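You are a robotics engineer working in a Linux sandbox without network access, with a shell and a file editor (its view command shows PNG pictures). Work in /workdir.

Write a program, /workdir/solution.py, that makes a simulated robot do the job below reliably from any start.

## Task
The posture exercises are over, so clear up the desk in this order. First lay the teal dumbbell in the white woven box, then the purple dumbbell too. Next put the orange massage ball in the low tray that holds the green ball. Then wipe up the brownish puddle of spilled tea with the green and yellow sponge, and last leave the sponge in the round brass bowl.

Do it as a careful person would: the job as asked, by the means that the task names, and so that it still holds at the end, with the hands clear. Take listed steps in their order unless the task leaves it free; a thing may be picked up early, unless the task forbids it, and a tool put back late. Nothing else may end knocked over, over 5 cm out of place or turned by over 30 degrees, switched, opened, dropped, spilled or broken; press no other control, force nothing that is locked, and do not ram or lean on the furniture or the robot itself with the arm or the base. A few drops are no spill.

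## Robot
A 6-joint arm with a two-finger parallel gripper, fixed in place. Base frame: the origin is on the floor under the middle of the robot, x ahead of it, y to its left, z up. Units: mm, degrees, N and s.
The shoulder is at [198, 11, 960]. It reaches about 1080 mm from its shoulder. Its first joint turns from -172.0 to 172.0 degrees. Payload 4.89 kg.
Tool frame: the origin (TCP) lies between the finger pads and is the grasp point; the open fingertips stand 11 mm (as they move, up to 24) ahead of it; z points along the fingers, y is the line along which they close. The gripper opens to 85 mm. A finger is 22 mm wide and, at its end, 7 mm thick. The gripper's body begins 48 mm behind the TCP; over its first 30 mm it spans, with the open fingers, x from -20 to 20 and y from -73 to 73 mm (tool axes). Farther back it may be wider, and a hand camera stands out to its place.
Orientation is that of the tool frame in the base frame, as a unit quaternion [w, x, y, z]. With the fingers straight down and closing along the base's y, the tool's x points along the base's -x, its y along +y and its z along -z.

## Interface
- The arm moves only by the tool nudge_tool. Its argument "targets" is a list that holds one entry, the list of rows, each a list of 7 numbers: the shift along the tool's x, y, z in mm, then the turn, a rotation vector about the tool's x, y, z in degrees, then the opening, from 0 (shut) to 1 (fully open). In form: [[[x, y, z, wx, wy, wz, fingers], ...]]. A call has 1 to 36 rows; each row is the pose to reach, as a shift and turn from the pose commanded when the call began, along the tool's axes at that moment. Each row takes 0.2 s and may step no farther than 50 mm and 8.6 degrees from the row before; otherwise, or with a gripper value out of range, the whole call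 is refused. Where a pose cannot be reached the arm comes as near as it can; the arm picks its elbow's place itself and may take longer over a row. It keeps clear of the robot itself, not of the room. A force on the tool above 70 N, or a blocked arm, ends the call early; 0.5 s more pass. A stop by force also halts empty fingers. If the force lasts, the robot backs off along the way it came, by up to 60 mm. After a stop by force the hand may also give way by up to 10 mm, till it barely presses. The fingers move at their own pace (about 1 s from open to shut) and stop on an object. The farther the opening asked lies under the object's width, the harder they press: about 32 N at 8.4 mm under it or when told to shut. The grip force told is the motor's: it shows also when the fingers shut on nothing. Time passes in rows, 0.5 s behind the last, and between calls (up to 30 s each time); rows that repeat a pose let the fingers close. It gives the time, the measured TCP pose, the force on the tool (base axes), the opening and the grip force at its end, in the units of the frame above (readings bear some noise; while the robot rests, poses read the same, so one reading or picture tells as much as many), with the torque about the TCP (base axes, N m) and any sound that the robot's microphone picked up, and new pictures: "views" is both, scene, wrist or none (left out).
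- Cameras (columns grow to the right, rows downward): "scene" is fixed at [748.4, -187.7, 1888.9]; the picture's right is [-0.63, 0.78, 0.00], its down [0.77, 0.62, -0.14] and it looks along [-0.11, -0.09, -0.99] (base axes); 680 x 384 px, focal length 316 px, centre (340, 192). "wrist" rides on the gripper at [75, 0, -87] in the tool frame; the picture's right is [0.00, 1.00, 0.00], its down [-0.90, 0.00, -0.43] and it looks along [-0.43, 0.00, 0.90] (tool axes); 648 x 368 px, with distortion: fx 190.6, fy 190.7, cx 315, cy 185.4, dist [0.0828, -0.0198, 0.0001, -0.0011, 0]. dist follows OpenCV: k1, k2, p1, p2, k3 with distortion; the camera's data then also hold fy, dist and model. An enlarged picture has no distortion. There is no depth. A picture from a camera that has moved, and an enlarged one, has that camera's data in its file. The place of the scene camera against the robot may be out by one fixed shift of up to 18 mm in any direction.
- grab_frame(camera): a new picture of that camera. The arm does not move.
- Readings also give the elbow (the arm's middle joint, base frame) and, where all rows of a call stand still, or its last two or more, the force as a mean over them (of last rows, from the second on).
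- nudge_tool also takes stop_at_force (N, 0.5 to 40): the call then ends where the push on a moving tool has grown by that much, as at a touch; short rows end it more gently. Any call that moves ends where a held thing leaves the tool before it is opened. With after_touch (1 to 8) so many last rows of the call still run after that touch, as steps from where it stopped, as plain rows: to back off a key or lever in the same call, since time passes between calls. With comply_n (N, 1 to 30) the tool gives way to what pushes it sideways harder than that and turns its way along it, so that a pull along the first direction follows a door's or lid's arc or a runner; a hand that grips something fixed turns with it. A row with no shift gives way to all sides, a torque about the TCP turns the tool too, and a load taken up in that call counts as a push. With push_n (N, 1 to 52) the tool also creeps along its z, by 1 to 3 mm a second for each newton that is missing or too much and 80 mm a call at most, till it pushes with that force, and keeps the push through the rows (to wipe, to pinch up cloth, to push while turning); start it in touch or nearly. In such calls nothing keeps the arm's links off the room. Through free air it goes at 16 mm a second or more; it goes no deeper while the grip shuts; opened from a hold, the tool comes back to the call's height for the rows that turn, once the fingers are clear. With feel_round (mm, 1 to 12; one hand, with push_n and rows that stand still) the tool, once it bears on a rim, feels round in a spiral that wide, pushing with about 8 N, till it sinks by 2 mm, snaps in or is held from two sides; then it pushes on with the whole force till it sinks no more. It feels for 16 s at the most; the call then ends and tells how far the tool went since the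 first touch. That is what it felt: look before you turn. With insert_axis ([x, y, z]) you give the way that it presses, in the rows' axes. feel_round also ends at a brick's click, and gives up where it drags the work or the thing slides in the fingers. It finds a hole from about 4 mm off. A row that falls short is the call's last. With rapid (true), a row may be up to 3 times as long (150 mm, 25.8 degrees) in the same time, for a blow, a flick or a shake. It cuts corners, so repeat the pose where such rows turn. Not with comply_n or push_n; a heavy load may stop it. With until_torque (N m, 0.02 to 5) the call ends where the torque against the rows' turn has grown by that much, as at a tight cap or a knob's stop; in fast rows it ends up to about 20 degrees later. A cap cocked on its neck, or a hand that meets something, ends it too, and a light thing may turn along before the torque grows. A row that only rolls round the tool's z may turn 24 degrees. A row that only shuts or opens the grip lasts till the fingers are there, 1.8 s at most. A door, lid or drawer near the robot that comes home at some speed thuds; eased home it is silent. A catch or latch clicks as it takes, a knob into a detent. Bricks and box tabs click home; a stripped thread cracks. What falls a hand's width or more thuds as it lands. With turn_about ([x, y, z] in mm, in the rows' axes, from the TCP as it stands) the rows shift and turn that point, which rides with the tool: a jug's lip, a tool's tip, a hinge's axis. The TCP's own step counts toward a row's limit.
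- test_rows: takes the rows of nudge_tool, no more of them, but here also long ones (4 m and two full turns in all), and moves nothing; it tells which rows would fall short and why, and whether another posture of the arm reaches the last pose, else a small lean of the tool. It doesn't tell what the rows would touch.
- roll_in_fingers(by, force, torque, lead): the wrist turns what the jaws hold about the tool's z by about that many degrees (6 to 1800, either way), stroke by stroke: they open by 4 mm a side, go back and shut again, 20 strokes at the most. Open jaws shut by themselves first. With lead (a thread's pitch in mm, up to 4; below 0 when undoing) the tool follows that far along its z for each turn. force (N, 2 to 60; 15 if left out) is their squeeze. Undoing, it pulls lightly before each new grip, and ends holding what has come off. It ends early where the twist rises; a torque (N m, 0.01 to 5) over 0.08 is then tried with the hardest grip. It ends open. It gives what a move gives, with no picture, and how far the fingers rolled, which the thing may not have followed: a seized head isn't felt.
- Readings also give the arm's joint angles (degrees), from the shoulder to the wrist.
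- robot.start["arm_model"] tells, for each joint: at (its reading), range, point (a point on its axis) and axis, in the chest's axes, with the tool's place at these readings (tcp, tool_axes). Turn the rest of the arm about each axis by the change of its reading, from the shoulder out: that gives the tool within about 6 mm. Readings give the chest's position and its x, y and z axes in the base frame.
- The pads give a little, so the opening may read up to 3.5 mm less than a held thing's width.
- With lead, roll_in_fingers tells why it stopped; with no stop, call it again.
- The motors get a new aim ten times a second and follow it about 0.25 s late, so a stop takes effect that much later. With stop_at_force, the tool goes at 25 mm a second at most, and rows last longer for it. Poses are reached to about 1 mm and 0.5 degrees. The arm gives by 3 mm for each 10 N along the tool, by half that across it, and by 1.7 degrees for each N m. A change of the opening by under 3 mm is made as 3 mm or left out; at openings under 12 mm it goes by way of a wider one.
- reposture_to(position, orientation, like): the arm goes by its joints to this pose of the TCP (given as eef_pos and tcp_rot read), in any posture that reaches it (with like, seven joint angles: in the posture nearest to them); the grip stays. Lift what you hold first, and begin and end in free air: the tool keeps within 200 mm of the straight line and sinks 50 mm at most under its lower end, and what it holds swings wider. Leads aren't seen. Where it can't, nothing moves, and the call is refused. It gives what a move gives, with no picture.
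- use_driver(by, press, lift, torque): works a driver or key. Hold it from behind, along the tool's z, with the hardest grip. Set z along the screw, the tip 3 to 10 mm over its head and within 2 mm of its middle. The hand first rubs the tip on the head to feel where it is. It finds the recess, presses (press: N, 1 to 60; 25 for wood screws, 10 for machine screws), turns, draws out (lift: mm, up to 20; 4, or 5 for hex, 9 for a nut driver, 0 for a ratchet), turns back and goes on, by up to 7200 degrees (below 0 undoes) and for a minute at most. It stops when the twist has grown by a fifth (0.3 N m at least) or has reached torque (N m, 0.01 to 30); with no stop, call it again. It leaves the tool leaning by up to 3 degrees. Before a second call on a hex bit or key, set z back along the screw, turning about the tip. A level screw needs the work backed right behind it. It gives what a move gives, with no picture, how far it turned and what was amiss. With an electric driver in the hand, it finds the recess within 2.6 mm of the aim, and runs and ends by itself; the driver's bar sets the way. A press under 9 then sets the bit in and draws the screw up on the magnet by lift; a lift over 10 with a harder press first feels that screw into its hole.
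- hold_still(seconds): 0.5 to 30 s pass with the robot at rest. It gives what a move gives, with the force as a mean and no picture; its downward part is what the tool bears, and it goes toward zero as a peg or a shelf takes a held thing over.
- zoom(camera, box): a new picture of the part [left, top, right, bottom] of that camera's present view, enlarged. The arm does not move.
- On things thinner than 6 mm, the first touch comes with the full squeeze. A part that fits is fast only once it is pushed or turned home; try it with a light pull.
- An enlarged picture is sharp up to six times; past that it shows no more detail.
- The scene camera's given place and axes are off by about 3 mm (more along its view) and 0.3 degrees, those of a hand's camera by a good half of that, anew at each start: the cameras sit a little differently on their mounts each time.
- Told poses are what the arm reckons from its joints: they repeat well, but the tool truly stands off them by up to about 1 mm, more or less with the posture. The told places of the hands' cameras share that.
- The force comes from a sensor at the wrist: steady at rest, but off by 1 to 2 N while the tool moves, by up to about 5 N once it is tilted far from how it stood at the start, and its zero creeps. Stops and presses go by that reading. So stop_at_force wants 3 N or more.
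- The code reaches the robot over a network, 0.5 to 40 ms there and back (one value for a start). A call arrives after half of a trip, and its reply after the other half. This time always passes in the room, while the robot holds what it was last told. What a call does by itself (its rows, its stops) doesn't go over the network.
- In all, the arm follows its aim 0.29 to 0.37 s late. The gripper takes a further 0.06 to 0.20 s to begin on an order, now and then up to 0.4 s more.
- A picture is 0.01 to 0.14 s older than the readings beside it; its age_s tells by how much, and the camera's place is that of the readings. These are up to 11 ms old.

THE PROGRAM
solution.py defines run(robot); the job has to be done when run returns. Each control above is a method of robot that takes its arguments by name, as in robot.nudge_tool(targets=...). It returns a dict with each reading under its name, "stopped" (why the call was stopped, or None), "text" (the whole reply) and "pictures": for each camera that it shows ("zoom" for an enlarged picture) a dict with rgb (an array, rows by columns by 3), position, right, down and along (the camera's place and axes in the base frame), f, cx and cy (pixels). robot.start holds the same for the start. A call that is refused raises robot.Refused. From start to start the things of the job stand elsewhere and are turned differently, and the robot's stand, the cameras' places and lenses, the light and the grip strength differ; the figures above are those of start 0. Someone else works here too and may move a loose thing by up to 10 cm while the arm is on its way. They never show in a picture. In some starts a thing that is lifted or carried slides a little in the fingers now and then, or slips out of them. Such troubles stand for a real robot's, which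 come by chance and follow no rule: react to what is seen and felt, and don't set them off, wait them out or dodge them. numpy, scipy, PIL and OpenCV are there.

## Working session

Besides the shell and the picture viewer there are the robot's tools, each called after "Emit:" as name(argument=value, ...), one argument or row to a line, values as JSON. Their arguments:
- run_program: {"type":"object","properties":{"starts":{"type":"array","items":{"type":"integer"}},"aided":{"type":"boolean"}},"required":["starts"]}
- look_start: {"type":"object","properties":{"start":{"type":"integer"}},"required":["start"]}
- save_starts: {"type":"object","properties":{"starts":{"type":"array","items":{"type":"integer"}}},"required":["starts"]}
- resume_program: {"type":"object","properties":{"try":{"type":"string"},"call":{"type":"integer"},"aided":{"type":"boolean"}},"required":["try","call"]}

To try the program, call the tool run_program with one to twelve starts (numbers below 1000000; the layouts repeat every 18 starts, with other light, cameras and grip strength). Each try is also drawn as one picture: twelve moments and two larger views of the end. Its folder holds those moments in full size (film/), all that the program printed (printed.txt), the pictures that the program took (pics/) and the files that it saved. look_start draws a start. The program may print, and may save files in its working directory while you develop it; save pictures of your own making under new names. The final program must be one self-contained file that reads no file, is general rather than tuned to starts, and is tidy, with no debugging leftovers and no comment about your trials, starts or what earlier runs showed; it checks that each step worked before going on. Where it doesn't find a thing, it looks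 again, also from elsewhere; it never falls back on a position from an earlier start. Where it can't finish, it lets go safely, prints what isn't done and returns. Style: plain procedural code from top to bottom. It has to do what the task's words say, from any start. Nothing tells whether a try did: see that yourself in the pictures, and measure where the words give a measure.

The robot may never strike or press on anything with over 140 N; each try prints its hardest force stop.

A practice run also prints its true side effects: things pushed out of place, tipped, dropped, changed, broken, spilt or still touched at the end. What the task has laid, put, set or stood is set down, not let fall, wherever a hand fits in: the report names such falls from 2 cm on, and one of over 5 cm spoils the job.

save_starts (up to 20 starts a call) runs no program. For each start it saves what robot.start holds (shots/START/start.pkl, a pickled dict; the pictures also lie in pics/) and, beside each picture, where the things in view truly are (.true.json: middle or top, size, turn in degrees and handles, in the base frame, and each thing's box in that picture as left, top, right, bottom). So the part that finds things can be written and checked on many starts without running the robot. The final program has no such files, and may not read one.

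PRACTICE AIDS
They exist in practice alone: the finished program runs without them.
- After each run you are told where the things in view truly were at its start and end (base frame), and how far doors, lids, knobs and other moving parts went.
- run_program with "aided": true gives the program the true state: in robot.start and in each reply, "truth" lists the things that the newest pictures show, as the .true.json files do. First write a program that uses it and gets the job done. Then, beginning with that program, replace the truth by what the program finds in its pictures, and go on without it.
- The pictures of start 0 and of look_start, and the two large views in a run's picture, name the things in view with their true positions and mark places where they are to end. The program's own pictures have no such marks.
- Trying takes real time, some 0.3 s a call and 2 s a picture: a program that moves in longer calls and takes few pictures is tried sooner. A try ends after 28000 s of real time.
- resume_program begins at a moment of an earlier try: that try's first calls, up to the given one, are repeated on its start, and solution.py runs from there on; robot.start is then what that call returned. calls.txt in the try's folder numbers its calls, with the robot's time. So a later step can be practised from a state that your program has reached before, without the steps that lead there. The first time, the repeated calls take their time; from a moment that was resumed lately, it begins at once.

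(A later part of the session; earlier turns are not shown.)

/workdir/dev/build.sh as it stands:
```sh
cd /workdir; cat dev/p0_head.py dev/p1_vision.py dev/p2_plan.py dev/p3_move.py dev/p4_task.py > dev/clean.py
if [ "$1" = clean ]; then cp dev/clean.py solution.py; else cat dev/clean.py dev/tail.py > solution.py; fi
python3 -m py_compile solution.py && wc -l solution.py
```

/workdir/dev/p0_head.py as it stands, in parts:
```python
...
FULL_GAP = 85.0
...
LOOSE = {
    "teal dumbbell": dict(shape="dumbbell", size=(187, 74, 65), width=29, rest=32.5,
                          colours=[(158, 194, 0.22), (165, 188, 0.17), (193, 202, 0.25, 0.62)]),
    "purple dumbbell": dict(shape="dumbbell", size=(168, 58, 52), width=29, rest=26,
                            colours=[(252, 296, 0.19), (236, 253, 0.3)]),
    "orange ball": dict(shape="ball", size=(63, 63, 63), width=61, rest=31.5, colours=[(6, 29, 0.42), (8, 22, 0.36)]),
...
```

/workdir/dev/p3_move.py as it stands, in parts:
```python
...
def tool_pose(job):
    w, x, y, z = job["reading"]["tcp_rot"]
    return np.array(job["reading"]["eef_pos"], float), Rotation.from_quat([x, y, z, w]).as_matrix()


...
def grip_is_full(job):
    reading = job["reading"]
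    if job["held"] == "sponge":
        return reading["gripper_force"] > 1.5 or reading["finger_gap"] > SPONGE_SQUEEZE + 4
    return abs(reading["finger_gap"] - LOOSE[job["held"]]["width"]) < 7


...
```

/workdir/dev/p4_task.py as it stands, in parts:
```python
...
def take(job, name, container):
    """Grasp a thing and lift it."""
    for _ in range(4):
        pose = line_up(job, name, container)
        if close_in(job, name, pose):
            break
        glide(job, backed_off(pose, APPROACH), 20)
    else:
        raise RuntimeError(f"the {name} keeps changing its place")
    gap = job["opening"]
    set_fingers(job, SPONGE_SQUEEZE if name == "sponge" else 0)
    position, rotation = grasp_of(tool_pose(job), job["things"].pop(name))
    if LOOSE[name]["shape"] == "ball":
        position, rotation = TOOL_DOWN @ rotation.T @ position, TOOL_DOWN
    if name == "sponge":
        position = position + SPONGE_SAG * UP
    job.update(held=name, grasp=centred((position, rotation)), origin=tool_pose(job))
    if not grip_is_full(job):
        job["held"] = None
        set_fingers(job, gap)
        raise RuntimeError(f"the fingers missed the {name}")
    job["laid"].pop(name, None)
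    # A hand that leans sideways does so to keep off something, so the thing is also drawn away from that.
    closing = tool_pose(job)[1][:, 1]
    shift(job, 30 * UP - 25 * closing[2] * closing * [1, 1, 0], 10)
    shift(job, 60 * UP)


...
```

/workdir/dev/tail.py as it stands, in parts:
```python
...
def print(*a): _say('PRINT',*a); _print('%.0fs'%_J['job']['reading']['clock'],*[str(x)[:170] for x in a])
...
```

```bash
cd /workdir && sh dev/build.sh && (python3 dev/t_scene2.py 0 38 > dev/o1.txt 2>&1 & python3 dev/t_scene2.py 200 240 > dev/o2.txt 2>&1 & python3 dev/t_scene2.py 240 280 > dev/o3.txt 2>&1 & wait); cat dev/o1.txt dev/o2.txt dev/o3.txt
```

```text
1590 solution.py
1 ['tea [(0.5, 5612, [696.0, 34.0]), (2.5, 16125, [1004.0, 89.0])]']
2 ['tea [(0.4, 5106, [649.0, 94.0]), (2.2, 17287, [839.0, 141.0])]']
5 ['tea [(0.2, 5937, [596.0, 92.0]), (2.8, 18831, [872.0, 228.0])]']
6 ['tea [(0.5, 5850, [605.0, 85.0]), (2.9, 7656, [1158.0, 109.0])]']
7 ['tea [(0.6, 6075, [636.0, 89.0]), (2.8, 2050, [510.0, -231.0])]']
8 ['tea [(0.3, 5181, [664.0, 96.0]), (3.2, 4943, [1220.0, -674.0])]']
10 ['tea [(0.3, 4993, [654.0, 48.0]), (2.8, 14718, [862.0, 95.0])]']
12 ['tea [(0.3, 4993, [706.0, 96.0]), (3.1, 21925, [1258.0, 160.0])]']
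16 ['tea [(0.4, 6475, [596.0, 90.0]), (3.0, 17568, [862.0, 152.0])]']
18 ['tea [(0.3, 4931, [654.0, 31.0]), (2.9, 15562, [880.0, 80.0])]']
19 ['tray q 0.47 e 1', 'tea [(1.1, 5556, [714.0, 39.0]), (2.5, 4868, [1278.0, -730.0])]']
20 ['tea [(0.8, 5175, [665.0, 92.0]), (2.9, 14612, [846.0, 115.0])]']
22 ['tea [(0.2, 5900, [651.0, 140.0]), (2.7, 19056, [899.0, 270.0])]']
28 ['tea [(0.4, 5181, [669.0, 51.0]), (3.1, 7150, [970.0, 296.0])]']
30 ['tea [(0.6, 4781, [715.0, 91.0]), (2.8, 4693, [1264.0, -680.0])]']
31 ['tea [(0.6, 5306, [656.0, 39.0]), (2.7, 34518, [902.0, 278.0])]']
32 ['tea [(0.4, 5800, [698.0, 98.0]), (3.0, 1450, [1008.0, -462.0])]']
33 ['tray q 0.46 e 0', 'tea [(0.2, 5000, [664.0, 138.0]), (3.0, 4656, [1228.0, -620.0])]']
34 ['tea [(0.2, 5912, [591.0, 90.0]), (3.1, 15075, [849.0, 151.0])]']
37 ['tea [(0.2, 6000, [710.0, 40.0]), (2.3, 16462, [1010.0, 99.0])]']
{'teal dumbbell': [0.82, 0.83, 0.88], 'purple dumbbell': [0.8, 0.82, 0.87], 'orange ball': [0.77, 0.8, 0.84], 'green ball': [0.82, 0.85, 0.89], 'sponge': [0.81, 0.86, 0.93], 'box': [0.53, 0.65, 0.74], 'bowl': [0.56, 0.61, 0.71], 'tray': [0.46, 0.59, 0.71]}
204 ['tea [(0.3, 5681, [599.0, 81.0]), (2.0, 27812, [819.0, 270.0])]']
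206 ['tea [(0.6, 5081, [649.0, 102.0]), (2.7, 19406, [1021.0, 190.0])]']
207 ['tea [(0.3, 5456, [660.0, 98.0]), (3.1, 4456, [1224.0, -671.0])]']
209 ['box q 0.43 e 3', 'tea [(0.4, 5362, [655.0, 92.0]), (3.0, 9843, [1250.0, -740.0])]']
210 ['bowl q 0.47 e 1', 'tea [(0.7, 5275, [710.0, 90.0]), (2.8, 19018, [1090.0, 178.0])]']
213 ['bowl q 0.48 e 7', 'tray q 0.47 e 1']
214 ['tea [(0.5, 5793, [600.0, 85.0]), (3.0, 13068, [862.0, 139.0])]']
216 ['tea [(0.6, 4975, [649.0, 40.0]), (3.2, 3537, [970.0, -514.0])]']
218 ['bowl q 0.51 e 2', 'tea [(1.0, 4475, [669.0, 94.0]), (3.2, 6793, [1004.0, -490.0])]']
222 ['box q 0.49 e 1', 'tea [(0.6, 6200, [599.0, 91.0]), (2.7, 5406, [1180.0, -685.0])]']
224 ['tea [(0.4, 5237, [668.0, 86.0]), (3.1, 17675, [1035.0, 158.0])]']
226 ['tray q 0.50 e 2', 'tea [(0.3, 5000, [656.0, 35.0]), (2.1, 18718, [869.0, 101.0])]']
227 ['box q 0.47 e 6', 'tea [(0.9, 4918, [660.0, 95.0]), (2.7, 4181, [990.0, -459.0])]']
229 ['tea [(0.4, 5356, [660.0, 45.0]), (3.1, 18243, [922.0, 139.0])]']
230 ['tea [(0.5, 5550, [695.0, 91.0]), (2.9, 16068, [859.0, 191.0])]']
231 ['bowl q 0.50 e 1', 'tea [(0.5, 5462, [662.0, 135.0]), (3.2, 14475, [871.0, 424.0])]']
232 ['tea [(0.4, 5750, [616.0, 92.0]), (2.9, 2518, [936.0, -468.0])]']
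233 ['tea [(0.5, 5218, [709.0, 86.0]), (2.7, 18775, [1066.0, 179.0])]']
238 ['tea [(0.6, 5868, [649.0, 155.0]), (2.5, 21950, [898.0, 309.0])]']
{'teal dumbbell': [0.78, 0.82, 0.87], 'purple dumbbell': [0.78, 0.82, 0.86], 'orange ball': [0.74, 0.79, 0.83], 'green ball': [0.8, 0.83, 0.88], 'sponge': [0.86, 0.88, 0.92], 'box': [0.43, 0.62, 0.72], 'bowl': [0.47, 0.54, 0.68], 'tray': [0.47, 0.58, 0.71]}
242 ['tray q 0.48 e 2', 'tea [(0.3, 5031, [674.0, 98.0]), (2.9, 5012, [1011.0, -462.0])]']
243 ['tea [(0.2, 5800, [644.0, 85.0]), (3.0, 15806, [865.0, 176.0])]']
244 ['tea [(0.4, 5387, [665.0, 45.0]), (2.3, 25187, [878.0, 179.0])]']
245 ['tea [(0.4, 4918, [660.0, 98.0]), (3.0, 6468, [1005.0, -480.0])]']
246 ['bowl q 0.46 e 5', 'tea [(0.2, 5006, [711.0, 90.0]), (2.6, 15087, [1092.0, 180.0])]']
249 ['tea [(0.3, 5175, [654.0, 138.0]), (2.8, 4656, [1211.0, -629.0])]']
251 ['tray q 0.48 e 0', 'tea [(0.5, 5318, [712.0, 100.0]), (3.1, 6193, [1060.0, -454.0])]']
252 ['tray q 0.52 e 2', 'tea [(0.4, 5018, [649.0, 32.0]), (2.4, 18806, [875.0, 105.0])]']
256 ['tea [(0.3, 6050, [648.0, 132.0]), (2.9, 15818, [898.0, 202.0])]']
258 ['tea [(0.4, 6256, [604.0, 96.0]), (2.8, 1575, [1165.0, 499.0])]']
262 ['box q 0.47 e 4']
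265 ['tea [(0.2, 4975, [664.0, 34.0]), (3.0, 3412, [991.0, -524.0])]']
276 ['tea [(0.3, 5731, [609.0, 85.0]), (3.1, 16375, [825.0, 180.0])]']
277 ['tea [(0.5, 5475, [661.0, 91.0]), (2.4, 18031, [944.0, 209.0])]']
279 ['tea [(0.4, 6062, [650.0, 105.0]), (3.1, 5106, [1005.0, -451.0])]']
{'teal dumbbell': [0.8, 0.83, 0.87], 'purple dumbbell': [0.79, 0.82, 0.86], 'orange ball': [0.76, 0.81, 0.83], 'green ball': [0.81, 0.84, 0.9], 'sponge': [0.84, 0.88, 0.92], 'box': [0.47, 0.61, 0.72], 'bowl': [0.46, 0.6, 0.7], 'tray': [0.48, 0.56, 0.73]}
```

Emit:
run_program(
  starts=[227,2027,262,5,12,2026],
  aided=true,
)

```text
start 227: the program ran to its end; ended at 267 s after 145 calls; force stops 0; side effects: none; picture: runs/032_start227/film.png
truly, at the start (base frame, mm): dumbbell middle [660.0, -200.0, 748.0], turned 0.0 degrees; woven box middle [670.0, -550.0, 782.0], turned -90.0 degrees; dumbbell middle [631.0, -317.0, 741.0], turned -25.0 degrees; massage ball middle [750.0, -70.0, 746.0], turned -90.0 degrees; ball tray top [882.0, -54.0, 721.0], turned -111.0 degrees; sponge middle [650.0, -40.0, 731.0]; medium metal bowl middle [841.0, 169.0, 748.0], turned 10.0 degrees
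truly, at the end (base frame, mm): dumbbell middle [670.0, -499.0, 756.0], turned 0.0 degrees; woven box middle [670.0, -550.0, 782.0], turned -90.0 degrees; dumbbell middle [677.0, -601.0, 749.0], turned -15.0 degrees; massage ball middle [893.0, -21.0, 752.0], turned -139.0 degrees; ball tray top [882.0, -54.0, 721.0], turned -112.0 degrees; sponge middle [842.0, 166.0, 746.0]; medium metal bowl middle [841.0, 169.0, 748.0], turned 10.0 degrees
truly, parts that move: timer dial turns from 0 (shut) to 270 (open) degrees: 0 at the start, 0 to 0 on the way, 0 at the end; start key slides from 0 (shut) to 2 (open) mm: -0 at the start, -0 to -0 on the way, -0 at the end; left pedal turns from 0 (shut) to 360 (open) degrees: -0 at the start, -0 to -0 on the way, -0 at the end
265s Done.

start 2027: the program ran to its end; ended at 276 s after 153 calls; force stops 0; side effects: none; picture: runs/032_start2027/film.png
truly, at the start (base frame, mm): dumbbell middle [660.0, -200.0, 748.0], turned 0.0 degrees; woven box middle [670.0, -550.0, 782.0], turned -90.0 degrees; dumbbell middle [631.0, -317.0, 741.0], turned -25.0 degrees; massage ball middle [750.0, -70.0, 746.0], turned -90.0 degrees; ball tray top [882.0, -54.0, 721.0], turned -111.0 degrees; sponge middle [650.0, -40.0, 731.0]; medium metal bowl middle [841.0, 169.0, 748.0], turned 10.0 degrees
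truly, at the end (base frame, mm): dumbbell middle [671.0, -496.0, 756.0], turned -1.0 degrees; woven box middle [670.0, -550.0, 782.0], turned -90.0 degrees; dumbbell middle [676.0, -597.0, 749.0], turned -14.0 degrees; massage ball middle [896.0, -20.0, 752.0], turned -143.0 degrees; ball tray top [882.0, -54.0, 721.0], turned -111.0 degrees; sponge middle [843.0, 171.0, 746.0]; medium metal bowl middle [841.0, 169.0, 748.0], turned 10.0 degrees
truly, parts that move: timer dial turns from 0 (shut) to 270 (open) degrees: 0 at the start, 0 to 0 on the way, 0 at the end; start key slides from 0 (shut) to 2 (open) mm: -0 at the start, -0 to -0 on the way, -0 at the end
274s Done.

start 262: the program ran to its end; ended at 280 s after 143 calls; force stops 0; side effects: none; picture: runs/032_start262/film.png
truly, at the start (base frame, mm): dumbbell middle [660.0, -250.0, 748.0], turned 0.0 degrees; woven box middle [675.0, -726.0, 782.0], turned 89.0 degrees; dumbbell middle [683.0, -353.0, 741.0], turned 9.0 degrees; massage ball middle [698.0, -82.0, 746.0], turned 94.0 degrees; ball tray top [887.0, -188.0, 721.0], turned 111.0 degrees; sponge middle [587.0, -94.0, 731.0]; medium metal bowl middle [864.0, 75.0, 748.0], turned 1.0 degrees
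truly, at the end (base frame, mm): dumbbell middle [673.0, -675.0, 756.0], turned 179.0 degrees; woven box middle [675.0, -726.0, 782.0], turned 89.0 degrees; dumbbell middle [674.0, -768.0, 749.0], turned 0.0 degrees; massage ball middle [902.0, -225.0, 752.0], turned 143.0 degrees; ball tray top [887.0, -188.0, 721.0], turned 111.0 degrees; sponge middle [866.0, 74.0, 746.0]; medium metal bowl middle [864.0, 75.0, 748.0], turned 1.0 degrees
truly, parts that move: timer dial turns from 0 (shut) to 270 (open) degrees: 0 at the start, 0 to 0 on the way, 0 at the end; start key slides from 0 (shut) to 2 (open) mm: -0 at the start, -0 to -0 on the way, -0 at the end; left pedal turns from 0 (shut) to 360 (open) degrees: -0 at the start, -0 to -0 on the way, -0 at the end
279s Done.

start 5: the program ran to its end; ended at 298 s after 159 calls; force stops 1, the hardest at 70 N; side effects: none; picture: runs/032_start5/film.png
truly, at the start (base frame, mm): dumbbell middle [665.0, -173.0, 748.0], turned 173.0 degrees; woven box middle [620.0, -550.0, 782.0], turned -90.0 degrees; dumbbell middle [647.0, -306.0, 741.0], turned -6.0 degrees; massage ball middle [702.0, 19.0, 746.0], turned 102.0 degrees; sponge middle [574.0, -38.0, 731.0]; medium metal bowl middle [866.0, 187.0, 748.0], turned -2.0 degrees
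truly, at the end (base frame, mm): dumbbell middle [620.0, -499.0, 756.0], turned 180.0 degrees; woven box middle [620.0, -550.0, 782.0], turned -90.0 degrees; dumbbell middle [628.0, -579.0, 749.0], turned 0.0 degrees; massage ball middle [859.0, -84.0, 752.0], turned 61.0 degrees; ball tray top [860.0, -120.0, 721.0], turned -90.0 degrees; sponge middle [868.0, 185.0, 747.0]; medium metal bowl middle [866.0, 187.0, 748.0], turned -2.0 degrees
truly, parts that move: timer dial turns from 0 (shut) to 270 (open) degrees: 0 at the start, 0 to 0 on the way, 0 at the end; start key slides from 0 (shut) to 2 (open) mm: -0 at the start, -0 to -0 on the way, -0 at the end
24s lay the teal dumbbell in the box: stopped in row 6: the force on the tool passed its limit at 70 N (the readings are from after the stop); the commanded pose is now the m
28s While drawing back: the teal dumbbell is no longer between the fingers
297s Done.

start 12: the program ran to its end; ended at 282 s after 146 calls; force stops 0; side effects: none; picture: runs/032_start12/film.png
truly, at the start (base frame, mm): dumbbell middle [702.0, -228.0, 748.0], turned -172.0 degrees; woven box middle [720.0, -550.0, 782.0], turned -90.0 degrees; dumbbell middle [710.0, -320.0, 741.0], turned 0.0 degrees; massage ball middle [833.0, -87.0, 746.0], turned 111.0 degrees; ball tray top [960.0, -120.0, 721.0], turned -90.0 degrees; sponge middle [638.0, -63.0, 731.0]; medium metal bowl middle [1063.0, 160.0, 748.0], turned -172.0 degrees
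truly, at the end (base frame, mm): dumbbell middle [720.0, -497.0, 756.0], turned 180.0 degrees; woven box middle [720.0, -550.0, 782.0], turned -90.0 degrees; dumbbell middle [731.0, -578.0, 749.0], turned 0.0 degrees; massage ball middle [960.0, -83.0, 752.0], turned 73.0 degrees; ball tray top [960.0, -120.0, 721.0], turned -90.0 degrees; sponge middle [1065.0, 161.0, 746.0]; medium metal bowl middle [1063.0, 160.0, 748.0], turned -172.0 degrees
truly, parts that move: timer dial turns from 0 (shut) to 270 (open) degrees: 0 at the start, 0 to 0 on the way, 0 at the end; start key slides from 0 (shut) to 2 (open) mm: -0 at the start, -0 to -0 on the way, -0 at the end
281s Done.

start 2026: the program ran to its end; ended at 278 s after 142 calls; force stops 0; side effects: none; picture: runs/032_start2026/film.png
truly, at the start (base frame, mm): dumbbell middle [660.0, -250.0, 748.0], turned 0.0 degrees; woven box middle [675.0, -726.0, 782.0], turned 89.0 degrees; dumbbell middle [683.0, -353.0, 741.0], turned 9.0 degrees; massage ball middle [698.0, -82.0, 746.0], turned 94.0 degrees; ball tray top [887.0, -188.0, 721.0], turned 111.0 degrees; sponge middle [587.0, -94.0, 731.0]; medium metal bowl middle [864.0, 75.0, 748.0], turned 1.0 degrees
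truly, at the end (base frame, mm): dumbbell middle [674.0, -675.0, 756.0], turned 179.0 degrees; woven box middle [675.0, -726.0, 782.0], turned 89.0 degrees; dumbbell middle [681.0, -766.0, 749.0], turned 0.0 degrees; massage ball middle [901.0, -220.0, 752.0], turned 146.0 degrees; ball tray top [887.0, -188.0, 721.0], turned 111.0 degrees; sponge middle [865.0, 73.0, 746.0]; medium metal bowl middle [864.0, 75.0, 748.0], turned 1.0 degrees
truly, parts that move: timer dial turns from 0 (shut) to 270 (open) degrees: 0 at the start, 0 to 0 on the way, 0 at the end; start key slides from 0 (shut) to 2 (open) mm: -0 at the start, -0 to -0 on the way, -0 at the end
276s Done.
```

```bash
cd /workdir && head -60 runs/032_start5/log.txt | cut -c1-260; head -30 runs/032_start5/calls.txt | cut -c1-250; grep -E 'calib|wrist' runs/032_start*/log.txt
```

```text
  4.7 #2  cont box q 0.78 s 1.00 [ 612.7 -546.2  715. ] err [-7.3  3.8] -0.2 tilt 0
  4.7 #2  cont bowl q 0.61 s 1.00 [859.7 185.  715. ] err [-6.3 -2. ]
  4.7 #2  loose teal dumbbell q 0.82 s 0.99 [ 658.6 -171.6  747.5] err [-6.4  1.4 -0.5] 0.5 tilt 0 
  4.7 #2  loose purple dumbbell q 0.79 s 0.99 [ 640.8 -304.1  741. ] err [-6.2  1.9  0. ] -0.5 tilt 0 
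  4.7 #2  loose orange ball q 0.79 s 1.12 [696.1  17.4 746.5] err [-5.9 -1.6  0.5] 
  4.7 #2  loose green ball q 0.86 s 1.11 [ 852.5 -159.6  746.5]  
  4.7 #2  loose sponge q 0.87 s 1.09 [569.2 -37.4 731. ] err [-4.8  0.6  0. ] -1.2 tilt 0 
  4.7 #3  cont tray q 0.86 s 1.00 [ 852.1 -117.8  715. ] 
  4.7 == look over the desk None
  4.7 TRUTH MOVED orange ball [702.  19. 746.] -> [ 860. -160.  752.]
 10.0 calib [ 8.4 -0.4  0. ] 715.0 wrist 2.2
 10.0 == measure the cameras None
 10.0 plan grasp teal dumbbell at [ 668.1 -172.1  753.4] lean 10 j6 -20 spare 245 58.0 1.0s
 13.1 #7  loose purple dumbbell q 0.96 s 0.92 [ 649.8 -304.2  741. ] err [2.8 1.8 0. ] -0.4 tilt 0 
 13.1 #7  loose orange ball q 0.88 s 1.03 [703.7  18.3 746.5] err [ 1.7 -0.7  0.5] 
 13.1 #7  loose green ball q 0.94 s 1.01 [ 862.  -159.5  752.5] err [2.  0.5 0.5] 
 13.1 #7  loose sponge q 0.97 s 1.00 [576.7 -38.1 731. ] err [ 2.7 -0.1  0. ] 0.6 tilt 0 
 13.1 #7  loose teal dumbbell q 0.95 s 0.94 [ 667.8 -171.5  747.5] err [ 2.8  1.5 -0.5] 0.5 tilt 0 
 13.1 plan grasp teal dumbbell at [ 668.8 -171.6  753.4] lean 10 j6 -20 spare 245 58.0 0.7s
 15.8 #9  track teal dumbbell q 0.96 [ 0.2 -0.5  0. ] err [ 2.9  1.  -0.5] 0.5 tilt 0
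 15.8 #9  track teal dumbbell q 0.98 [ 0.  -0.4 -1.1] err [ 2.8  1.1 -1.6] 0.5 tilt 0
 15.8 wrist 1.1
 19.6 #11  track teal dumbbell q 0.98 [ 0.6 -0.2  0. ] err [ 3.3  1.3 -0.5] 0.7 tilt 0
 21.9 #12 fingers 0 28.8 34.3 F [0.4, -4.0, 0.2] [668.3, -172.3, 753.9]
 21.9 #13 STOP stopped in row 6: the force on the tool passed its limit at 70 N (the readings are from after the stop); the commanded pose is now [670.1, -172.7, 784.9] F [0.6, -0.7, 0.3] gap 31.2 0.2
 23.6 PRINT lay the teal dumbbell in the box: stopped in row 6: the force on the tool passed its limit at 70 N (the readings are from after the stop); the commanded pose is now the measured one
 27.8 PRINT While drawing back: the teal dumbbell is no longer between the fingers
 36.0 #19  cont box q 0.78 s 1.00 [ 621.1 -546.9  715. ] err [1.1 3.1] -0.1 tilt 0
 36.0 #19  cont bowl q 0.61 s 1.00 [868. 184. 715.] err [ 2. -3.]
 36.0 #19  loose teal dumbbell q 0.82 s 1.00 [ 668.6 -172.6  747.5] err [ 1.6  0.4 -0.5] 0.1 tilt 0 
 36.0 #19  loose purple dumbbell q 0.80 s 0.98 [ 648.8 -304.7  741. ] err [1.8 1.3 0. ] -0.6 tilt 0 
 36.0 #19  loose orange ball q 0.79 s 1.12 [704.5  17.  746.5] err [ 2.5 -2.   0.5] 
 36.0 #19  loose green ball q 0.87 s 1.11 [ 860.8 -159.9  746.5] err [ 0.8  0.1 -5.5] 
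 36.0 #19  loose sponge q 0.87 s 1.09 [577.5 -37.7 731. ] err [3.5 0.3 0. ] -0.8 tilt 0 
 36.0 #20  cont tray q 0.87 s 1.00 [ 860.4 -117.9  715. ] err [0.4 2.1] 0.0 tilt 0
 36.0 plan grasp teal dumbbell at [ 669.6 -172.7  753.4] lean 10 j6 -20 spare 244 58.0 1.1s
 42.8 #22  loose purple dumbbell q 0.97 s 0.92 [ 649.9 -304.9  741. ] err [2.9 1.1 0. ] -0.3 tilt 0 
 42.8 #22  loose orange ball q 0.89 s 1.04 [704.2  19.  746.5] err [2.2 0.  0.5] 
 42.8 #22  loose green ball q 0.96 s 1.02 [ 863.1 -159.5  752.5] err [3.1 0.5 0.5] 
 42.8 #22  loose sponge q 0.96 s 1.00 [576.6 -37.6 731. ] err [2.6 0.4 0. ] 0.9 tilt 0 
 42.8 #22  loose teal dumbbell q 0.96 s 0.95 [ 669.8 -172.1  747.5] err [ 2.8  0.9 -0.5] 0.4 tilt 0 
 42.8 plan grasp teal dumbbell at [ 670.9 -172.2  753.4] lean 10 j6 -20 spare 243 58.0 0.7s
 45.6 #24  track teal dumbbell q 0.98 [0.1 0.1 0. ] err [ 2.9  1.1 -0.5] 0.4 tilt 0
 45.6 #24  track teal dumbbell q 0.97 [0.1 0.1 0.1] err [ 2.9  1.1 -0.4] 0.4 tilt 0
 45.6 wrist 1.3
 49.4 #26  track teal dumbbell q 0.99 [ 0.3 -0.3  0. ] err [ 3.1  0.6 -0.5] 0.1 tilt 0
 51.7 #27 fingers 0 28.4 33.7 F [-0.2, -2.9, 0.0] [670.5, -172.7, 753.7]
 60.4 #32  track teal dumbbell q 0.99 [-0.1  0.5 -1.3] err [ 3.6  1.2 -1.5] 0.1 tilt 0
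 60.4 #32  held teal dumbbell in tool [-0.5 -0.   7.5] pitch 9.6 roll -0.0 err [ 3.6  0.7 -1.5] 0.1 tilt 0 gap 28.4 33.9 F [0.2, -0.6, -20.1]
 60.4 #32  cont box q 0.92 s 0.55 [ 623.4 -547.9  715. ] err [3.4 2.1] -0.1 tilt 0
 60.4 #32  loose purple dumbbell q 0.94 s 0.93 [ 649.9 -305.9  741. ] err [2.9 0.1 0. ] 0.5 tilt 0 
 67.9 #35 STOP stopped in row 15: the force on the tool changed by as much as was asked; the commanded pose now lies on the row's line, as far al [624.4, -497.8, 761.5] F [1.5, -1.2, -17.5] gap 28.4 34.0
 71.3 #36  track teal dumbbell q 0.99 [-0.2  0.2  0.1] err [ 3.4  1.4 -1.9] -0.2 tilt 0
 71.3 #36  held teal dumbbell in tool [-0.3 -0.   7.4] pitch 9.0 roll -0.3 err [ 3.4  1.2 -1.9] -0.2 tilt 0 gap 28.4 34.0 F [1.5, -1.2, -17.5]
 71.3 #36 touch True at [ 624.2 -497.9  763.1] lean 10 j6 -49 spare 135 dz -1.6 F [1.5, -1.2, -17.5]
 73.5 #37 fingers 46 46.0 0.2 F [0.1, -0.9, 0.0] [623.7, -497.7, 762.0]
 78.4 #40  cont box q 0.90 s 0.79 [ 622.9 -549.   715. ] err [2.9 1. ] -0.0 tilt 0
 78.4 #40  loose purple dumbbell q 0.95 s 0.94 [ 649.9 -306.   741. ] err [2.9 0.  0. ] 0.2 tilt 0 
 78.4 #40  loose teal dumbbell q 0.96 s 0.92 [ 623.  -497.6  756. ] err [3.  1.4 0. ] 0.0 tilt 0 
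 78.4 == lay the teal dumbbell in the box None
1 4.7 s nudge_tool
2 4.7 s grab_frame
3 6.1 s zoom
4 10.0 s nudge_tool
5 10.0 s grab_frame
6 13.1 s nudge_tool
7 13.1 s grab_frame
8 15.8 s nudge_tool
9 15.8 s grab_frame
10 19.6 s nudge_tool
11 19.6 s grab_frame
12 21.9 s nudge_tool
13 23.6 s nudge_tool
14 26.1 s hold_still
15 27.8 s nudge_tool
16 30.3 s hold_still
17 32.2 s nudge_tool
18 36.0 s nudge_tool
19 36.1 s grab_frame
20 37.4 s zoom
21 42.8 s nudge_tool
22 42.8 s grab_frame
23 45.6 s nudge_tool
24 45.6 s grab_frame
25 49.4 s nudge_tool
26 49.4 s grab_frame
27 51.7 s nudge_tool
28 53.6 s nudge_tool
29 55.2 s nudge_tool
30 56.9 s nudge_tool
runs/032_start12/log.txt: 10.2 calib [ 4.7 -2.1  0. ] 715.0 wrist -1.5
runs/032_start12/log.txt: 23.8 wrist -0.5
runs/032_start12/log.txt: 63.5 wrist -0.5
runs/032_start12/log.txt:103.8 wrist -0.5
runs/032_start12/log.txt:138.4 wrist -0.5
runs/032_start2026/log.txt:  8.7 calib [-8.1 -3.3  0. ] 715.0 wrist -1.0
runs/032_start2026/log.txt: 14.8 wrist -0.5
runs/032_start2026/log.txt: 66.1 wrist -0.3
runs/032_start2026/log.txt:109.0 wrist -0.3
runs/032_start2026/log.txt:142.5 wrist -0.3
runs/032_start2027/log.txt: 10.3 calib [-3.8  3.6  0. ] 715.0 wrist -4.2
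runs/032_start2027/log.txt: 24.2 wrist -3.5
runs/032_start2027/log.txt: 68.8 wrist -3.6
runs/032_start2027/log.txt:106.9 wrist -3.6
runs/032_start2027/log.txt:138.7 wrist -3.6
runs/032_start227/log.txt:  8.8 calib [-1.1 -1.5  0. ] 715.0 wrist 0.6
runs/032_start227/log.txt: 14.4 wrist 1.7
runs/032_start227/log.txt: 52.2 wrist 2.1
runs/032_start227/log.txt: 91.2 wrist 2.1
runs/032_start227/log.txt:123.8 wrist 2.1
runs/032_start262/log.txt: 10.2 calib [5.9 0.7 0. ] 715.0 wrist -1.3
runs/032_start262/log.txt: 16.3 wrist -1.5
runs/032_start262/log.txt: 66.8 wrist -0.8
runs/032_start262/log.txt:109.0 wrist -0.8
runs/032_start262/log.txt:142.4 wrist -0.8
runs/032_start5/log.txt: 10.0 calib [ 8.4 -0.4  0. ] 715.0 wrist 2.2
runs/032_start5/log.txt: 15.8 wrist 1.1
runs/032_start5/log.txt: 45.6 wrist 1.3
runs/032_start5/log.txt: 84.7 wrist 2.6
runs/032_start5/log.txt:124.8 wrist 2.6
runs/032_start5/log.txt:157.8 wrist 2.6
```

View /workdir/runs/032_start5/film.png

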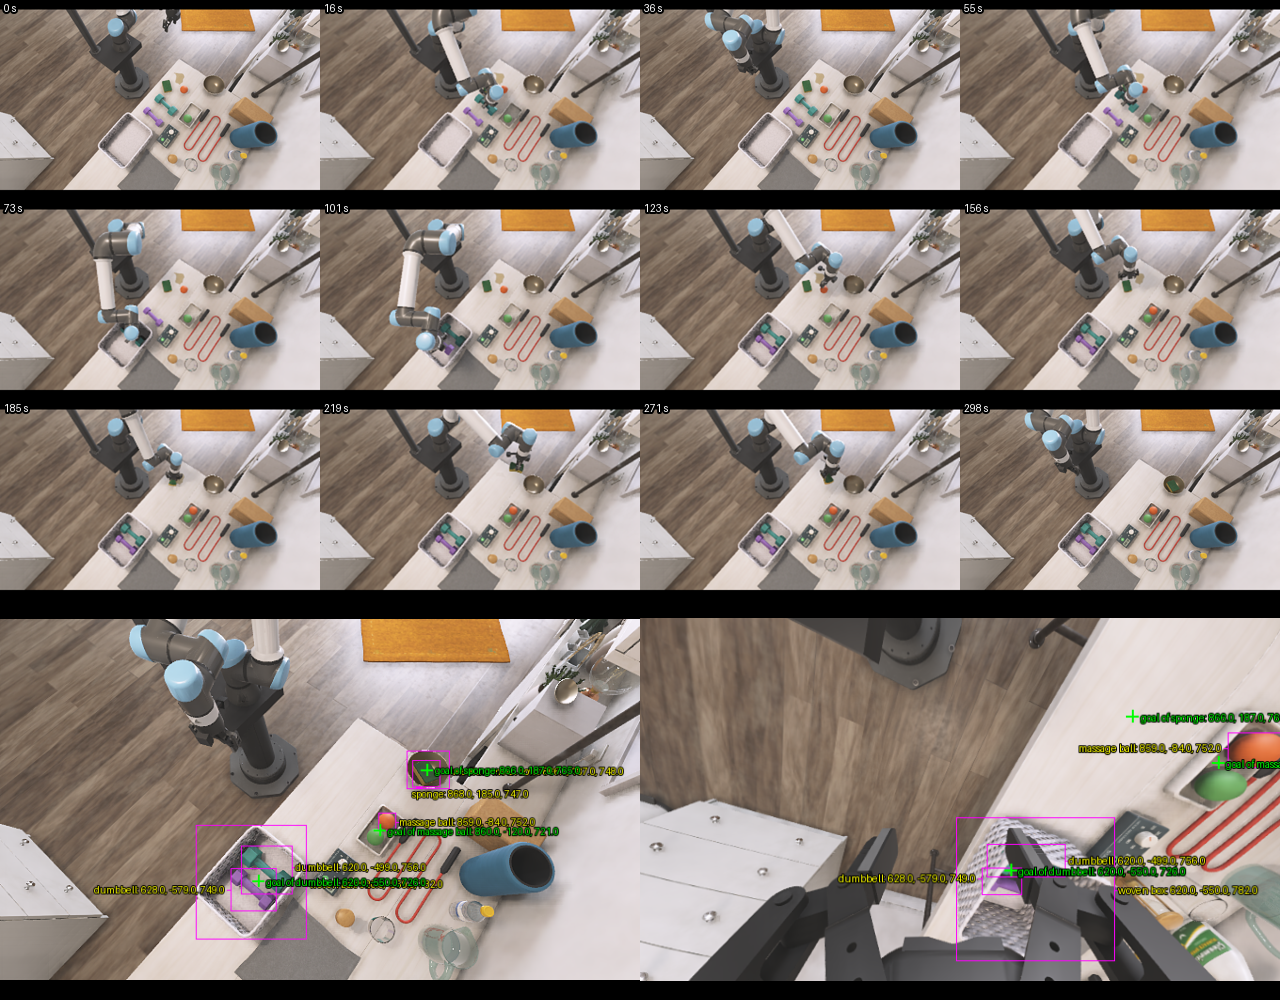

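```bash
cd /workdir && cat runs/0[12]*_start*/log.txt runs/03*_start*/log.txt 2>/dev/null | grep -E ' held (teal|purple|orange)' | sed -E 's/.*held (teal|purple|orange).* gap ([0-9.]+) ([0-9.]+) F.*/\1 \2 \3/' | python3 -c "
import sys,collections,numpy as np
d=collections.defaultdict(list)
for l in sys.stdin:
    p=l.split()
    if len(p)==3: d[p[0]].append((float(p[1]),float(p[2])))
for k,v in d.items():
    v=np.array(v); print(k,len(v),np.percentile(v,[0,1,50,100],axis=0).T)
"; cat runs/*_start*/log.txt | grep STOP | grep -v 'as much as was asked' | cut -c1-260 | head -40
```

```text
teal 203 [[28.3   28.3   28.8   28.9  ]
 [19.5   19.602 30.3   44.   ]]
purple 188 [[28.3   28.3   28.8   28.9  ]
 [19.3   19.674 30.95  44.   ]]
orange 182 [[57.1   57.1   58.    58.9  ]
 [18.1   18.543 28.55  43.1  ]]
 25.8 #15 STOP stopped in row 8: the held thing left the tool; the commanded pose is now the measured one [670.4, -414.1, 917.0] F [0.1, 0.4, 0.7] gap 0.0 21.6
 61.1 #31 STOP stopped in row 5: the held thing left the tool; the commanded pose is now the measured one [633.8, -262.8, 843.3] F [-0.7, 1.3, 0.8] gap 0.0 10.5
 23.0 #13 STOP stopped in row 5: the held thing left the tool; the commanded pose is now the measured one [668.9, -171.9, 843.6] F [0.4, -0.7, -0.9] gap 0.0 18.0
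 91.8 #45 STOP stopped in row 4: the held thing left the tool; the commanded pose is now the measured one [649.5, -304.3, 910.1] F [0.0, -1.0, -0.4] gap 0.0 9.8
 76.2 #40 STOP stopped in row 5: the held thing left the tool; the commanded pose is now the measured one [692.4, -251.5, 836.7] F [0.6, 0.1, 0.0] gap 0.0 14.0
 64.3 #33 STOP stopped in row 6: the held thing left the tool; the commanded pose is now the measured one [661.8, -317.6, 779.3] F [-0.3, 0.5, 1.1] gap 0.0 5.5
 33.6 #20 STOP stopped in row 5: the held thing left the tool; the commanded pose is now the measured one [701.1, -295.7, 850.0] F [0.5, 0.5, -2.2] gap 0.0 8.2
 63.0 #33 STOP stopped in row 5: the held thing left the tool; the commanded pose is now the measured one [661.2, -316.5, 841.3] F [0.0, 0.0, 0.1] gap 0.0 7.9
100.1 #53 STOP stopped in row 4: the held thing left the tool; the commanded pose is now the measured one [659.9, -322.9, 832.8] F [0.3, 0.1, -0.8] gap 0.0 34.0
 26.4 #14 STOP stopped in row 5: the held thing left the tool; the commanded pose is now the measured one [712.8, -200.1, 842.2] F [-0.4, 0.0, 0.2] gap 0.0 19.5
 24.9 #14 STOP stopped in row 4: the held thing left the tool; the commanded pose is now the measured one [667.6, -223.9, 840.2] F [0.0, -0.1, 0.5] gap 0.0 18.0
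 64.8 #35 STOP stopped in row 4: the held thing left the tool; the commanded pose is now the measured one [647.3, -306.3, 835.6] F [0.0, -0.3, 0.1] gap 0.0 18.1
 35.3 #20 STOP stopped in row 5: the held thing left the tool; the commanded pose is now the measured one [659.4, -201.3, 844.6] F [-0.3, 0.5, 0.9] gap 0.0 9.7
 77.0 #38 STOP stopped in row 4: the held thing left the tool; the commanded pose is now the measured one [678.9, -353.9, 913.0] F [0.1, -0.1, 1.2] gap 0.0 9.6
 21.9 #13 STOP stopped in row 6: the force on the tool passed its limit at 70 N (the readings are from after the stop); the commanded pose is now [670.1, -172.7, 784.9] F [0.6, -0.7, 0.3] gap 31.2 0.2
```

```bash
cd /workdir && python3 - <<'E'
import re
p='dev/p3_move.py'; s=open(p).read()
s=s.replace('''    return abs(reading["finger_gap"] - LOOSE[job["held"]]["width"]) < 7
''','''    return reading["gripper_force"] > 5 and abs(reading["finger_gap"] - LOOSE[job["held"]]["width"]) < 7
''')
open(p,'w').write(s)
p='dev/p4_task.py'; s=open(p).read()
s=s.replace('''            job["held"] = None
            position, rotation = tool_pose(job)
            if position[2] < job["desk"] + 70:
''','''            # Fingers that were halted must not shut on what may lie between them.
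            job.update(held=None, opening=min(max(job["opening"], job["reading"]["finger_gap"]), FULL_GAP))
            position, rotation = tool_pose(job)
            if position[2] < job["desk"] + 70:
''')
open(p,'w').write(s)
E
sh dev/build.sh; sed -n 25,110p runs/031_start2026/log.txt | cut -c1-220
```

```text
1591 solution.py
116.7 #18  track teal dumbbell q 0.99 [ 0.2 -1.5 -0.6] err [-0.8 -1.1 -0.6] 0.3 tilt 0
116.7 #18  held teal dumbbell in tool [-0.3 -0.   6.6] pitch -9.1 roll 0.6 err [-0.7  0.4 -0.6] 0.3 tilt 0 gap 28.9 26.7 F [-1.1, -0.2, -19.1]
116.7 #18  cont box q 0.82 s 0.54 [ 672.1 -725.6  715. ] err [-2.9  1.4] -0.2 tilt 0
116.7 #18  loose purple dumbbell -
118.2 #20 STOP stopped in row 26: the force on the tool changed by as much as was asked; the commanded pose now lies on the row's line, as far al [671.9, -675.1, 798.6] F [-0.6, -0.2, -18.6] gap 28.9 26.8
123.9 #21  track teal dumbbell q 0.98 [-0.4 -2.  -3.1] err [-0.8 -2.2 -0. ] -0.2 tilt 1
123.9 #21  held teal dumbbell in tool [-1.1 -0.   9.6] pitch -9.1 roll 0.9 err [-0.7 -0.2 -0. ] -0.2 tilt 1 gap 28.9 26.8 F [-0.6, -0.2, -18.6]
123.9 #21  cont box q 0.30 s 0.04 [ 671.9 -729.   715. ] err [-3.1 -2. ] -0.6 tilt 0
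123.9 #21 touch False at [ 672.3 -675.5  762.1] lean 9 j6 123 spare 34 dz 36.5 F [-0.6, -0.2, -18.6]
127.8 #24  track teal dumbbell q 0.98 [-0.2 -1.9  1.1] err [-0.8 -2.4  0.3] -0.1 tilt 1
127.8 #24  held teal dumbbell in tool [-1.1 -0.   8.5] pitch -9.5 roll 1.1 err [-0.8 -0.4  0.2] -0.1 tilt 1 gap 28.9 27.0 F [-0.8, -0.6, -19.2]
127.8 #24  cont box q 0.81 s 0.56 [ 672.1 -725.8  715. ] err [-2.9  1.2] 0.0 tilt 0
127.8 #24  loose purple dumbbell -
134.4 #26 STOP stopped in row 13: the force on the tool changed by as much as was asked; the commanded pose now lies on the row's line, as far al [672.3, -675.3, 764.8] F [1.3, -1.7, -15.2] gap 28.9 27.1
137.6 #27  track teal dumbbell q 0.99 [ 0.1 -1.6 -1. ] err [-1.3 -2.  -0.8] -0.2 tilt 0
137.6 #27  held teal dumbbell in tool [-1.2 -0.   9.6] pitch -8.8 roll 0.3 err [-1.2 -0.4 -0.8] -0.2 tilt 0 gap 28.9 27.1 F [1.3, -1.7, -15.2]
137.6 #27 touch True at [ 672.6 -675.7  764.1] lean 10 j6 123 spare 36 dz 0.7 F [1.3, -1.7, -15.2]
140.6 #28 fingers 46 46.4 0.1 F [-1.1, -0.2, 1.7] [672.7, -674.9, 764.4]
145.6 #31  cont box q 0.78 s 0.78 [ 671.9 -727.3  715. ] err [-2.1 -0.3] 0.0 tilt 0
145.6 #31  loose purple dumbbell -
145.6 #31  loose teal dumbbell q 0.95 s 0.92 [ 672.8 -677.2  756. ] err [-1.2 -1.2  0. ] -0.5 tilt 0 
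145.6 == lay the teal dumbbell in the box None
145.6 plan grasp purple dumbbell at [ 704.8 -531.6  755.1] lean 28 j6 135 spare 144 46.0 1.0s
149.4 #33  loose green ball -
149.4 #33  loose teal dumbbell -
149.4 #33  loose purple dumbbell q 0.94 s 0.89 [ 696.3 -549.2  741. ] err [-0.7 -2.2  0. ] 0.3 tilt 60 
149.4 plan grasp purple dumbbell at [ 696.4 -540.   754.1] lean 35 j6 133 spare 156 38.0 0.6s
151.4 #35  loose green ball -
151.4 #35  loose teal dumbbell -
151.4 #35  loose purple dumbbell q 0.94 s 0.90 [ 696.3 -548.6  741. ] err [-0.7 -1.6  0. ] 0.4 tilt 60 
151.4 plan grasp purple dumbbell at [ 696.3 -539.4  754.1] lean 35 j6 132 spare 157 38.0 0.7s
153.9 #37  track purple dumbbell q 0.96 [-0.1  0.1  0. ] err [-0.9 -1.5  0. ] 0.4 tilt 60
153.9 #37  track purple dumbbell q 0.96 [0. 0. 0.] err [-0.7 -1.6  0. ] 0.4 tilt 60
153.9 wrist 0.0
157.5 #39  track purple dumbbell q 0.98 [-0.7  0.   0. ] err [-1.4 -1.5  0. ] 0.4 tilt 60
159.6 #40 fingers 0 28.9 26.9 F [0.3, 2.4, 1.5] [696.9, -539.0, 753.5]
167.9 #45  track purple dumbbell q 0.99 [-0.2 -0.2  0.9] err [-0.3  0.   0.4] 0.2 tilt 60
167.9 #45  held purple dumbbell in tool [-0.8 -0.  15. ] pitch 0.4 roll 35.4 err [-0.5  0.5  0.1] 0.2 tilt 60 gap 28.9 26.9 F [0.5, 0.5, -8.4]
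167.9 #45  cont box q 0.32 s 0.08 [ 674.7 -727.6  715. ] err [ 0.7 -0.6] 0.3 tilt 0
167.9 #45  loose teal dumbbell q 0.98 s 0.85 [ 672.9 -676.7  756. ] err [-1.1 -0.7  0. ] -0.3 tilt 0 
169.9 #47  track purple dumbbell q 0.98 [ 0.1 -2.5 -2.4] err [-0.4 -0.9  0.4] 0.2 tilt 62
169.9 #47  held purple dumbbell in tool [-1.3  0.  18.4] pitch 0.5 roll 36.7 err [-0.5 -0.4  0. ] 0.2 tilt 62 gap 28.9 26.5 F [0.3, -0.5, -8.7]
169.9 #47  cont box q 0.60 s 0.20 [ 669.6 -726.9  715. ] err [-4.4  0.1] 1.0 tilt 0
169.9 #47  loose teal dumbbell q 0.97 s 0.94 [ 673.  -676.6  756. ] err [-1.  -0.6  0. ] -0.2 tilt 0 
171.8 #49  track purple dumbbell q 0.98 [ 0.7 -1.  -0.2] err [ 0.1 -1.   0.3] 0.4 tilt 62
171.8 #49  held purple dumbbell in tool [-0.9 -0.  19.2] pitch 0.7 roll 35.6 err [-0.1 -0.3 -0.2] 0.4 tilt 62 gap 28.9 26.7 F [0.3, 0.3, -7.9]
171.8 #49  cont box q 0.93 s 0.41 [ 670.6 -730.5  715. ] err [-3.4 -3.5] 1.0 tilt 0
171.8 #49  loose teal dumbbell q 0.96 s 0.95 [ 673.2 -676.9  756. ] err [-0.8 -0.9  0. ] -0.3 tilt 0 
180.1 #52 STOP stopped in row 15: the force on the tool changed by as much as was asked; the commanded pose now lies on the row's line, as far al [676.5, -789.4, 763.9] F [0.3, -1.8, -5.8] gap 28.9 27.2
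183.5 #53  track purple dumbbell q 0.98 [-0.7  0.6  2.6] err [-1.2  0.1  2. ] -0.4 tilt 61
183.5 #53  held purple dumbbell in tool [-1.4 -0.  16.6] pitch -0.2 roll 37.9 err [-1.3  0.8  1.5] -0.4 tilt 61 gap 28.9 27.2 F [0.3, -1.8, -5.8]
183.5 #53 touch True at [ 676.8 -789.4  764.2] lean 36 j6 105 spare 25 dz -0.3 F [0.3, -1.8, -5.8]
185.5 #54 fingers 46 46.4 0.0 F [1.5, 0.2, 2.1] [676.6, -789.3, 763.9]
190.4 #57  cont box q 0.74 s 0.47 [ 672.6 -728.1  715. ] err [-1.4 -1.1] 0.1 tilt 0
190.4 #57  loose teal dumbbell q 0.97 s 0.94 [ 672.9 -677.   756. ] err [-1.1 -1.   0. ] -0.4 tilt 0 
190.4 #57  loose purple dumbbell q 0.94 s 0.92 [ 679.  -800.3  749.5] err [-0.  -1.3  0.5] -0.1 tilt 60 
190.4 == lay the purple dumbbell in the box None
190.4 plan grasp orange ball at [707.9 -78.9 750.5] lean 0 j6 115 spare 269 85.0 0.2s
197.1 #59  loose green ball q 0.98 s 1.03 [ 874.3 -152.   752.5] err [ 1.3 -1.   0.5] 
197.1 #59  loose sponge q 0.95 s 0.87 [588.2 -95.9 731. ] err [ 1.2 -1.9  0. ] 2.3 tilt 0 
197.1 #59  loose orange ball q 0.96 s 1.04 [698.6 -83.5 746.5] err [ 0.6 -1.5  0.5] 
197.1 plan grasp orange ball at [698.6 -83.5 750.5] lean 0 j6 120 spare 278 85.0 0.2s
198.8 #61  loose green ball q 0.98 s 1.02 [ 874.  -152.2  752.5] err [ 1.  -1.2  0.5] 
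198.8 #61  loose sponge q 0.97 s 0.99 [587.5 -96.1 731. ] err [ 0.5 -2.1  0. ] 1.6 tilt 0 
198.8 #61  loose orange ball q 0.96 s 1.04 [698.3 -83.8 746.5] err [ 0.3 -1.8  0.5] 
198.8 plan grasp orange ball at [698.3 -83.8 750.5] lean 0 j6 111 spare 278 85.0 0.2s
200.5 #63  loose green ball q 0.98 s 1.03 [ 874.2 -152.   752.5] err [ 1.2 -1.   0.5] 
200.5 #63  loose sponge q 0.96 s 0.87 [587.7 -95.7 731. ] err [ 0.7 -1.7  0. ] 1.9 tilt 0 
200.5 #63  loose orange ball q 0.96 s 1.04 [698.4 -83.6 746.5] err [ 0.4 -1.6  0.5] 
200.5 plan grasp orange ball at [698.4 -83.6 750.5] lean 0 j6 115 spare 278 85.0 0.2s
202.7 #65  track orange ball q 0.98 [-0.4 -0.   0. ] err [ 0.  -1.6  0.5]
202.7 wrist 0.0
206.5 #67  track orange ball q 0.98 [-0.6  0.   0. ] err [-0.2 -1.5  0.5]
208.8 #68 fingers 0 58.4 24.7 F [0.3, -0.3, 0.6] [698.9, -83.9, 749.9]
217.5 #72  track orange ball q 0.96 [ 1.3  0.7 -6.8] err [ 1.6  0.2 -0.4]
217.5 #72  held orange ball in tool [-0.9  0.  10.2] pitch 0.0 roll -0.0 err [ 1.1 -0.8 -0.4] gap 58.4 24.7 F [0.0, -0.5, -0.4]
217.5 #72  cont tray q 0.95 s 0.79 [ 886.9 -185.7  715. ] err [-0.1  2.3] -0.2 tilt 0
217.5 #72  loose green ball q 0.96 s 1.03 [ 872.7 -149.4  752.5] err [-0.3  1.6  0.5] 
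217.5 #72  loose sponge -
222.7 #75 STOP stopped in row 14: the force on the tool changed by as much as was asked; the commanded pose now lies on the row's line, as far al [898.7, -218.8, 759.6] F [-0.7, -0.9, 1.1] gap 58.4 25.4
226.1 #76  track orange ball q 0.98 [-0.3  0.8  0. ] err [ 1.2  0.6 -0.6]
226.1 #76  held orange ball in tool [-0.3 -0.  10.2] pitch 0.0 roll 0.0 err [ 1.   0.1 -0.6] gap 58.4 25.4 F [-0.7, -0.9, 1.1]
226.1 #76  cont tray q 0.73 s 0.68 [ 887.7 -184.6  715. ] err [0.7 3.4] -0.6 tilt 0
226.1 #76 touch True at [ 898.8 -219.   762.7] lean 0 j6 1 spare 51 dz -3.1 F [-0.7, -0.9, 1.1]
228.3 #77 fingers 72 72.4 0.1 F [-0.8, -1.1, 1.0] [898.7, -218.8, 759.6]
232.4 #80  cont tray q 0.95 s 1.00 [ 886.7 -186.9  715. ] err [-0.3  1.1] -0.2 tilt 0
```

Emit:
resume_program(
  try="032_start5",
  call=13,
  aided=true,
)

```text
start 5: the program ran to its end; ended at 294 s after 143 calls; force stops 1, the hardest at 70 N; side effects: none; picture: runs/033_start5/film.png
truly, at the start (base frame, mm): dumbbell middle [665.0, -173.0, 748.0], turned 173.0 degrees; woven box middle [620.0, -550.0, 782.0], turned -90.0 degrees; dumbbell middle [647.0, -306.0, 741.0], turned -6.0 degrees; massage ball middle [702.0, 19.0, 746.0], turned 102.0 degrees; sponge middle [574.0, -38.0, 731.0]; medium metal bowl middle [866.0, 187.0, 748.0], turned -2.0 degrees
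truly, at the end (base frame, mm): dumbbell middle [621.0, -499.0, 756.0], turned 179.0 degrees; woven box middle [620.0, -550.0, 782.0], turned -90.0 degrees; dumbbell middle [627.0, -579.0, 749.0], turned 1.0 degrees; massage ball middle [857.0, -84.0, 752.0], turned 60.0 degrees; ball tray top [860.0, -120.0, 721.0], turned -90.0 degrees; sponge middle [869.0, 185.0, 746.0]; medium metal bowl middle [866.0, 187.0, 748.0], turned -2.0 degrees
truly, parts that move: timer dial turns from 0 (shut) to 270 (open) degrees: 0 at the start, 0 to 0 on the way, 0 at the end; start key slides from 0 (shut) to 2 (open) mm: -0 at the start, -0 to -0 on the way, -0 at the end
292s Done.
```

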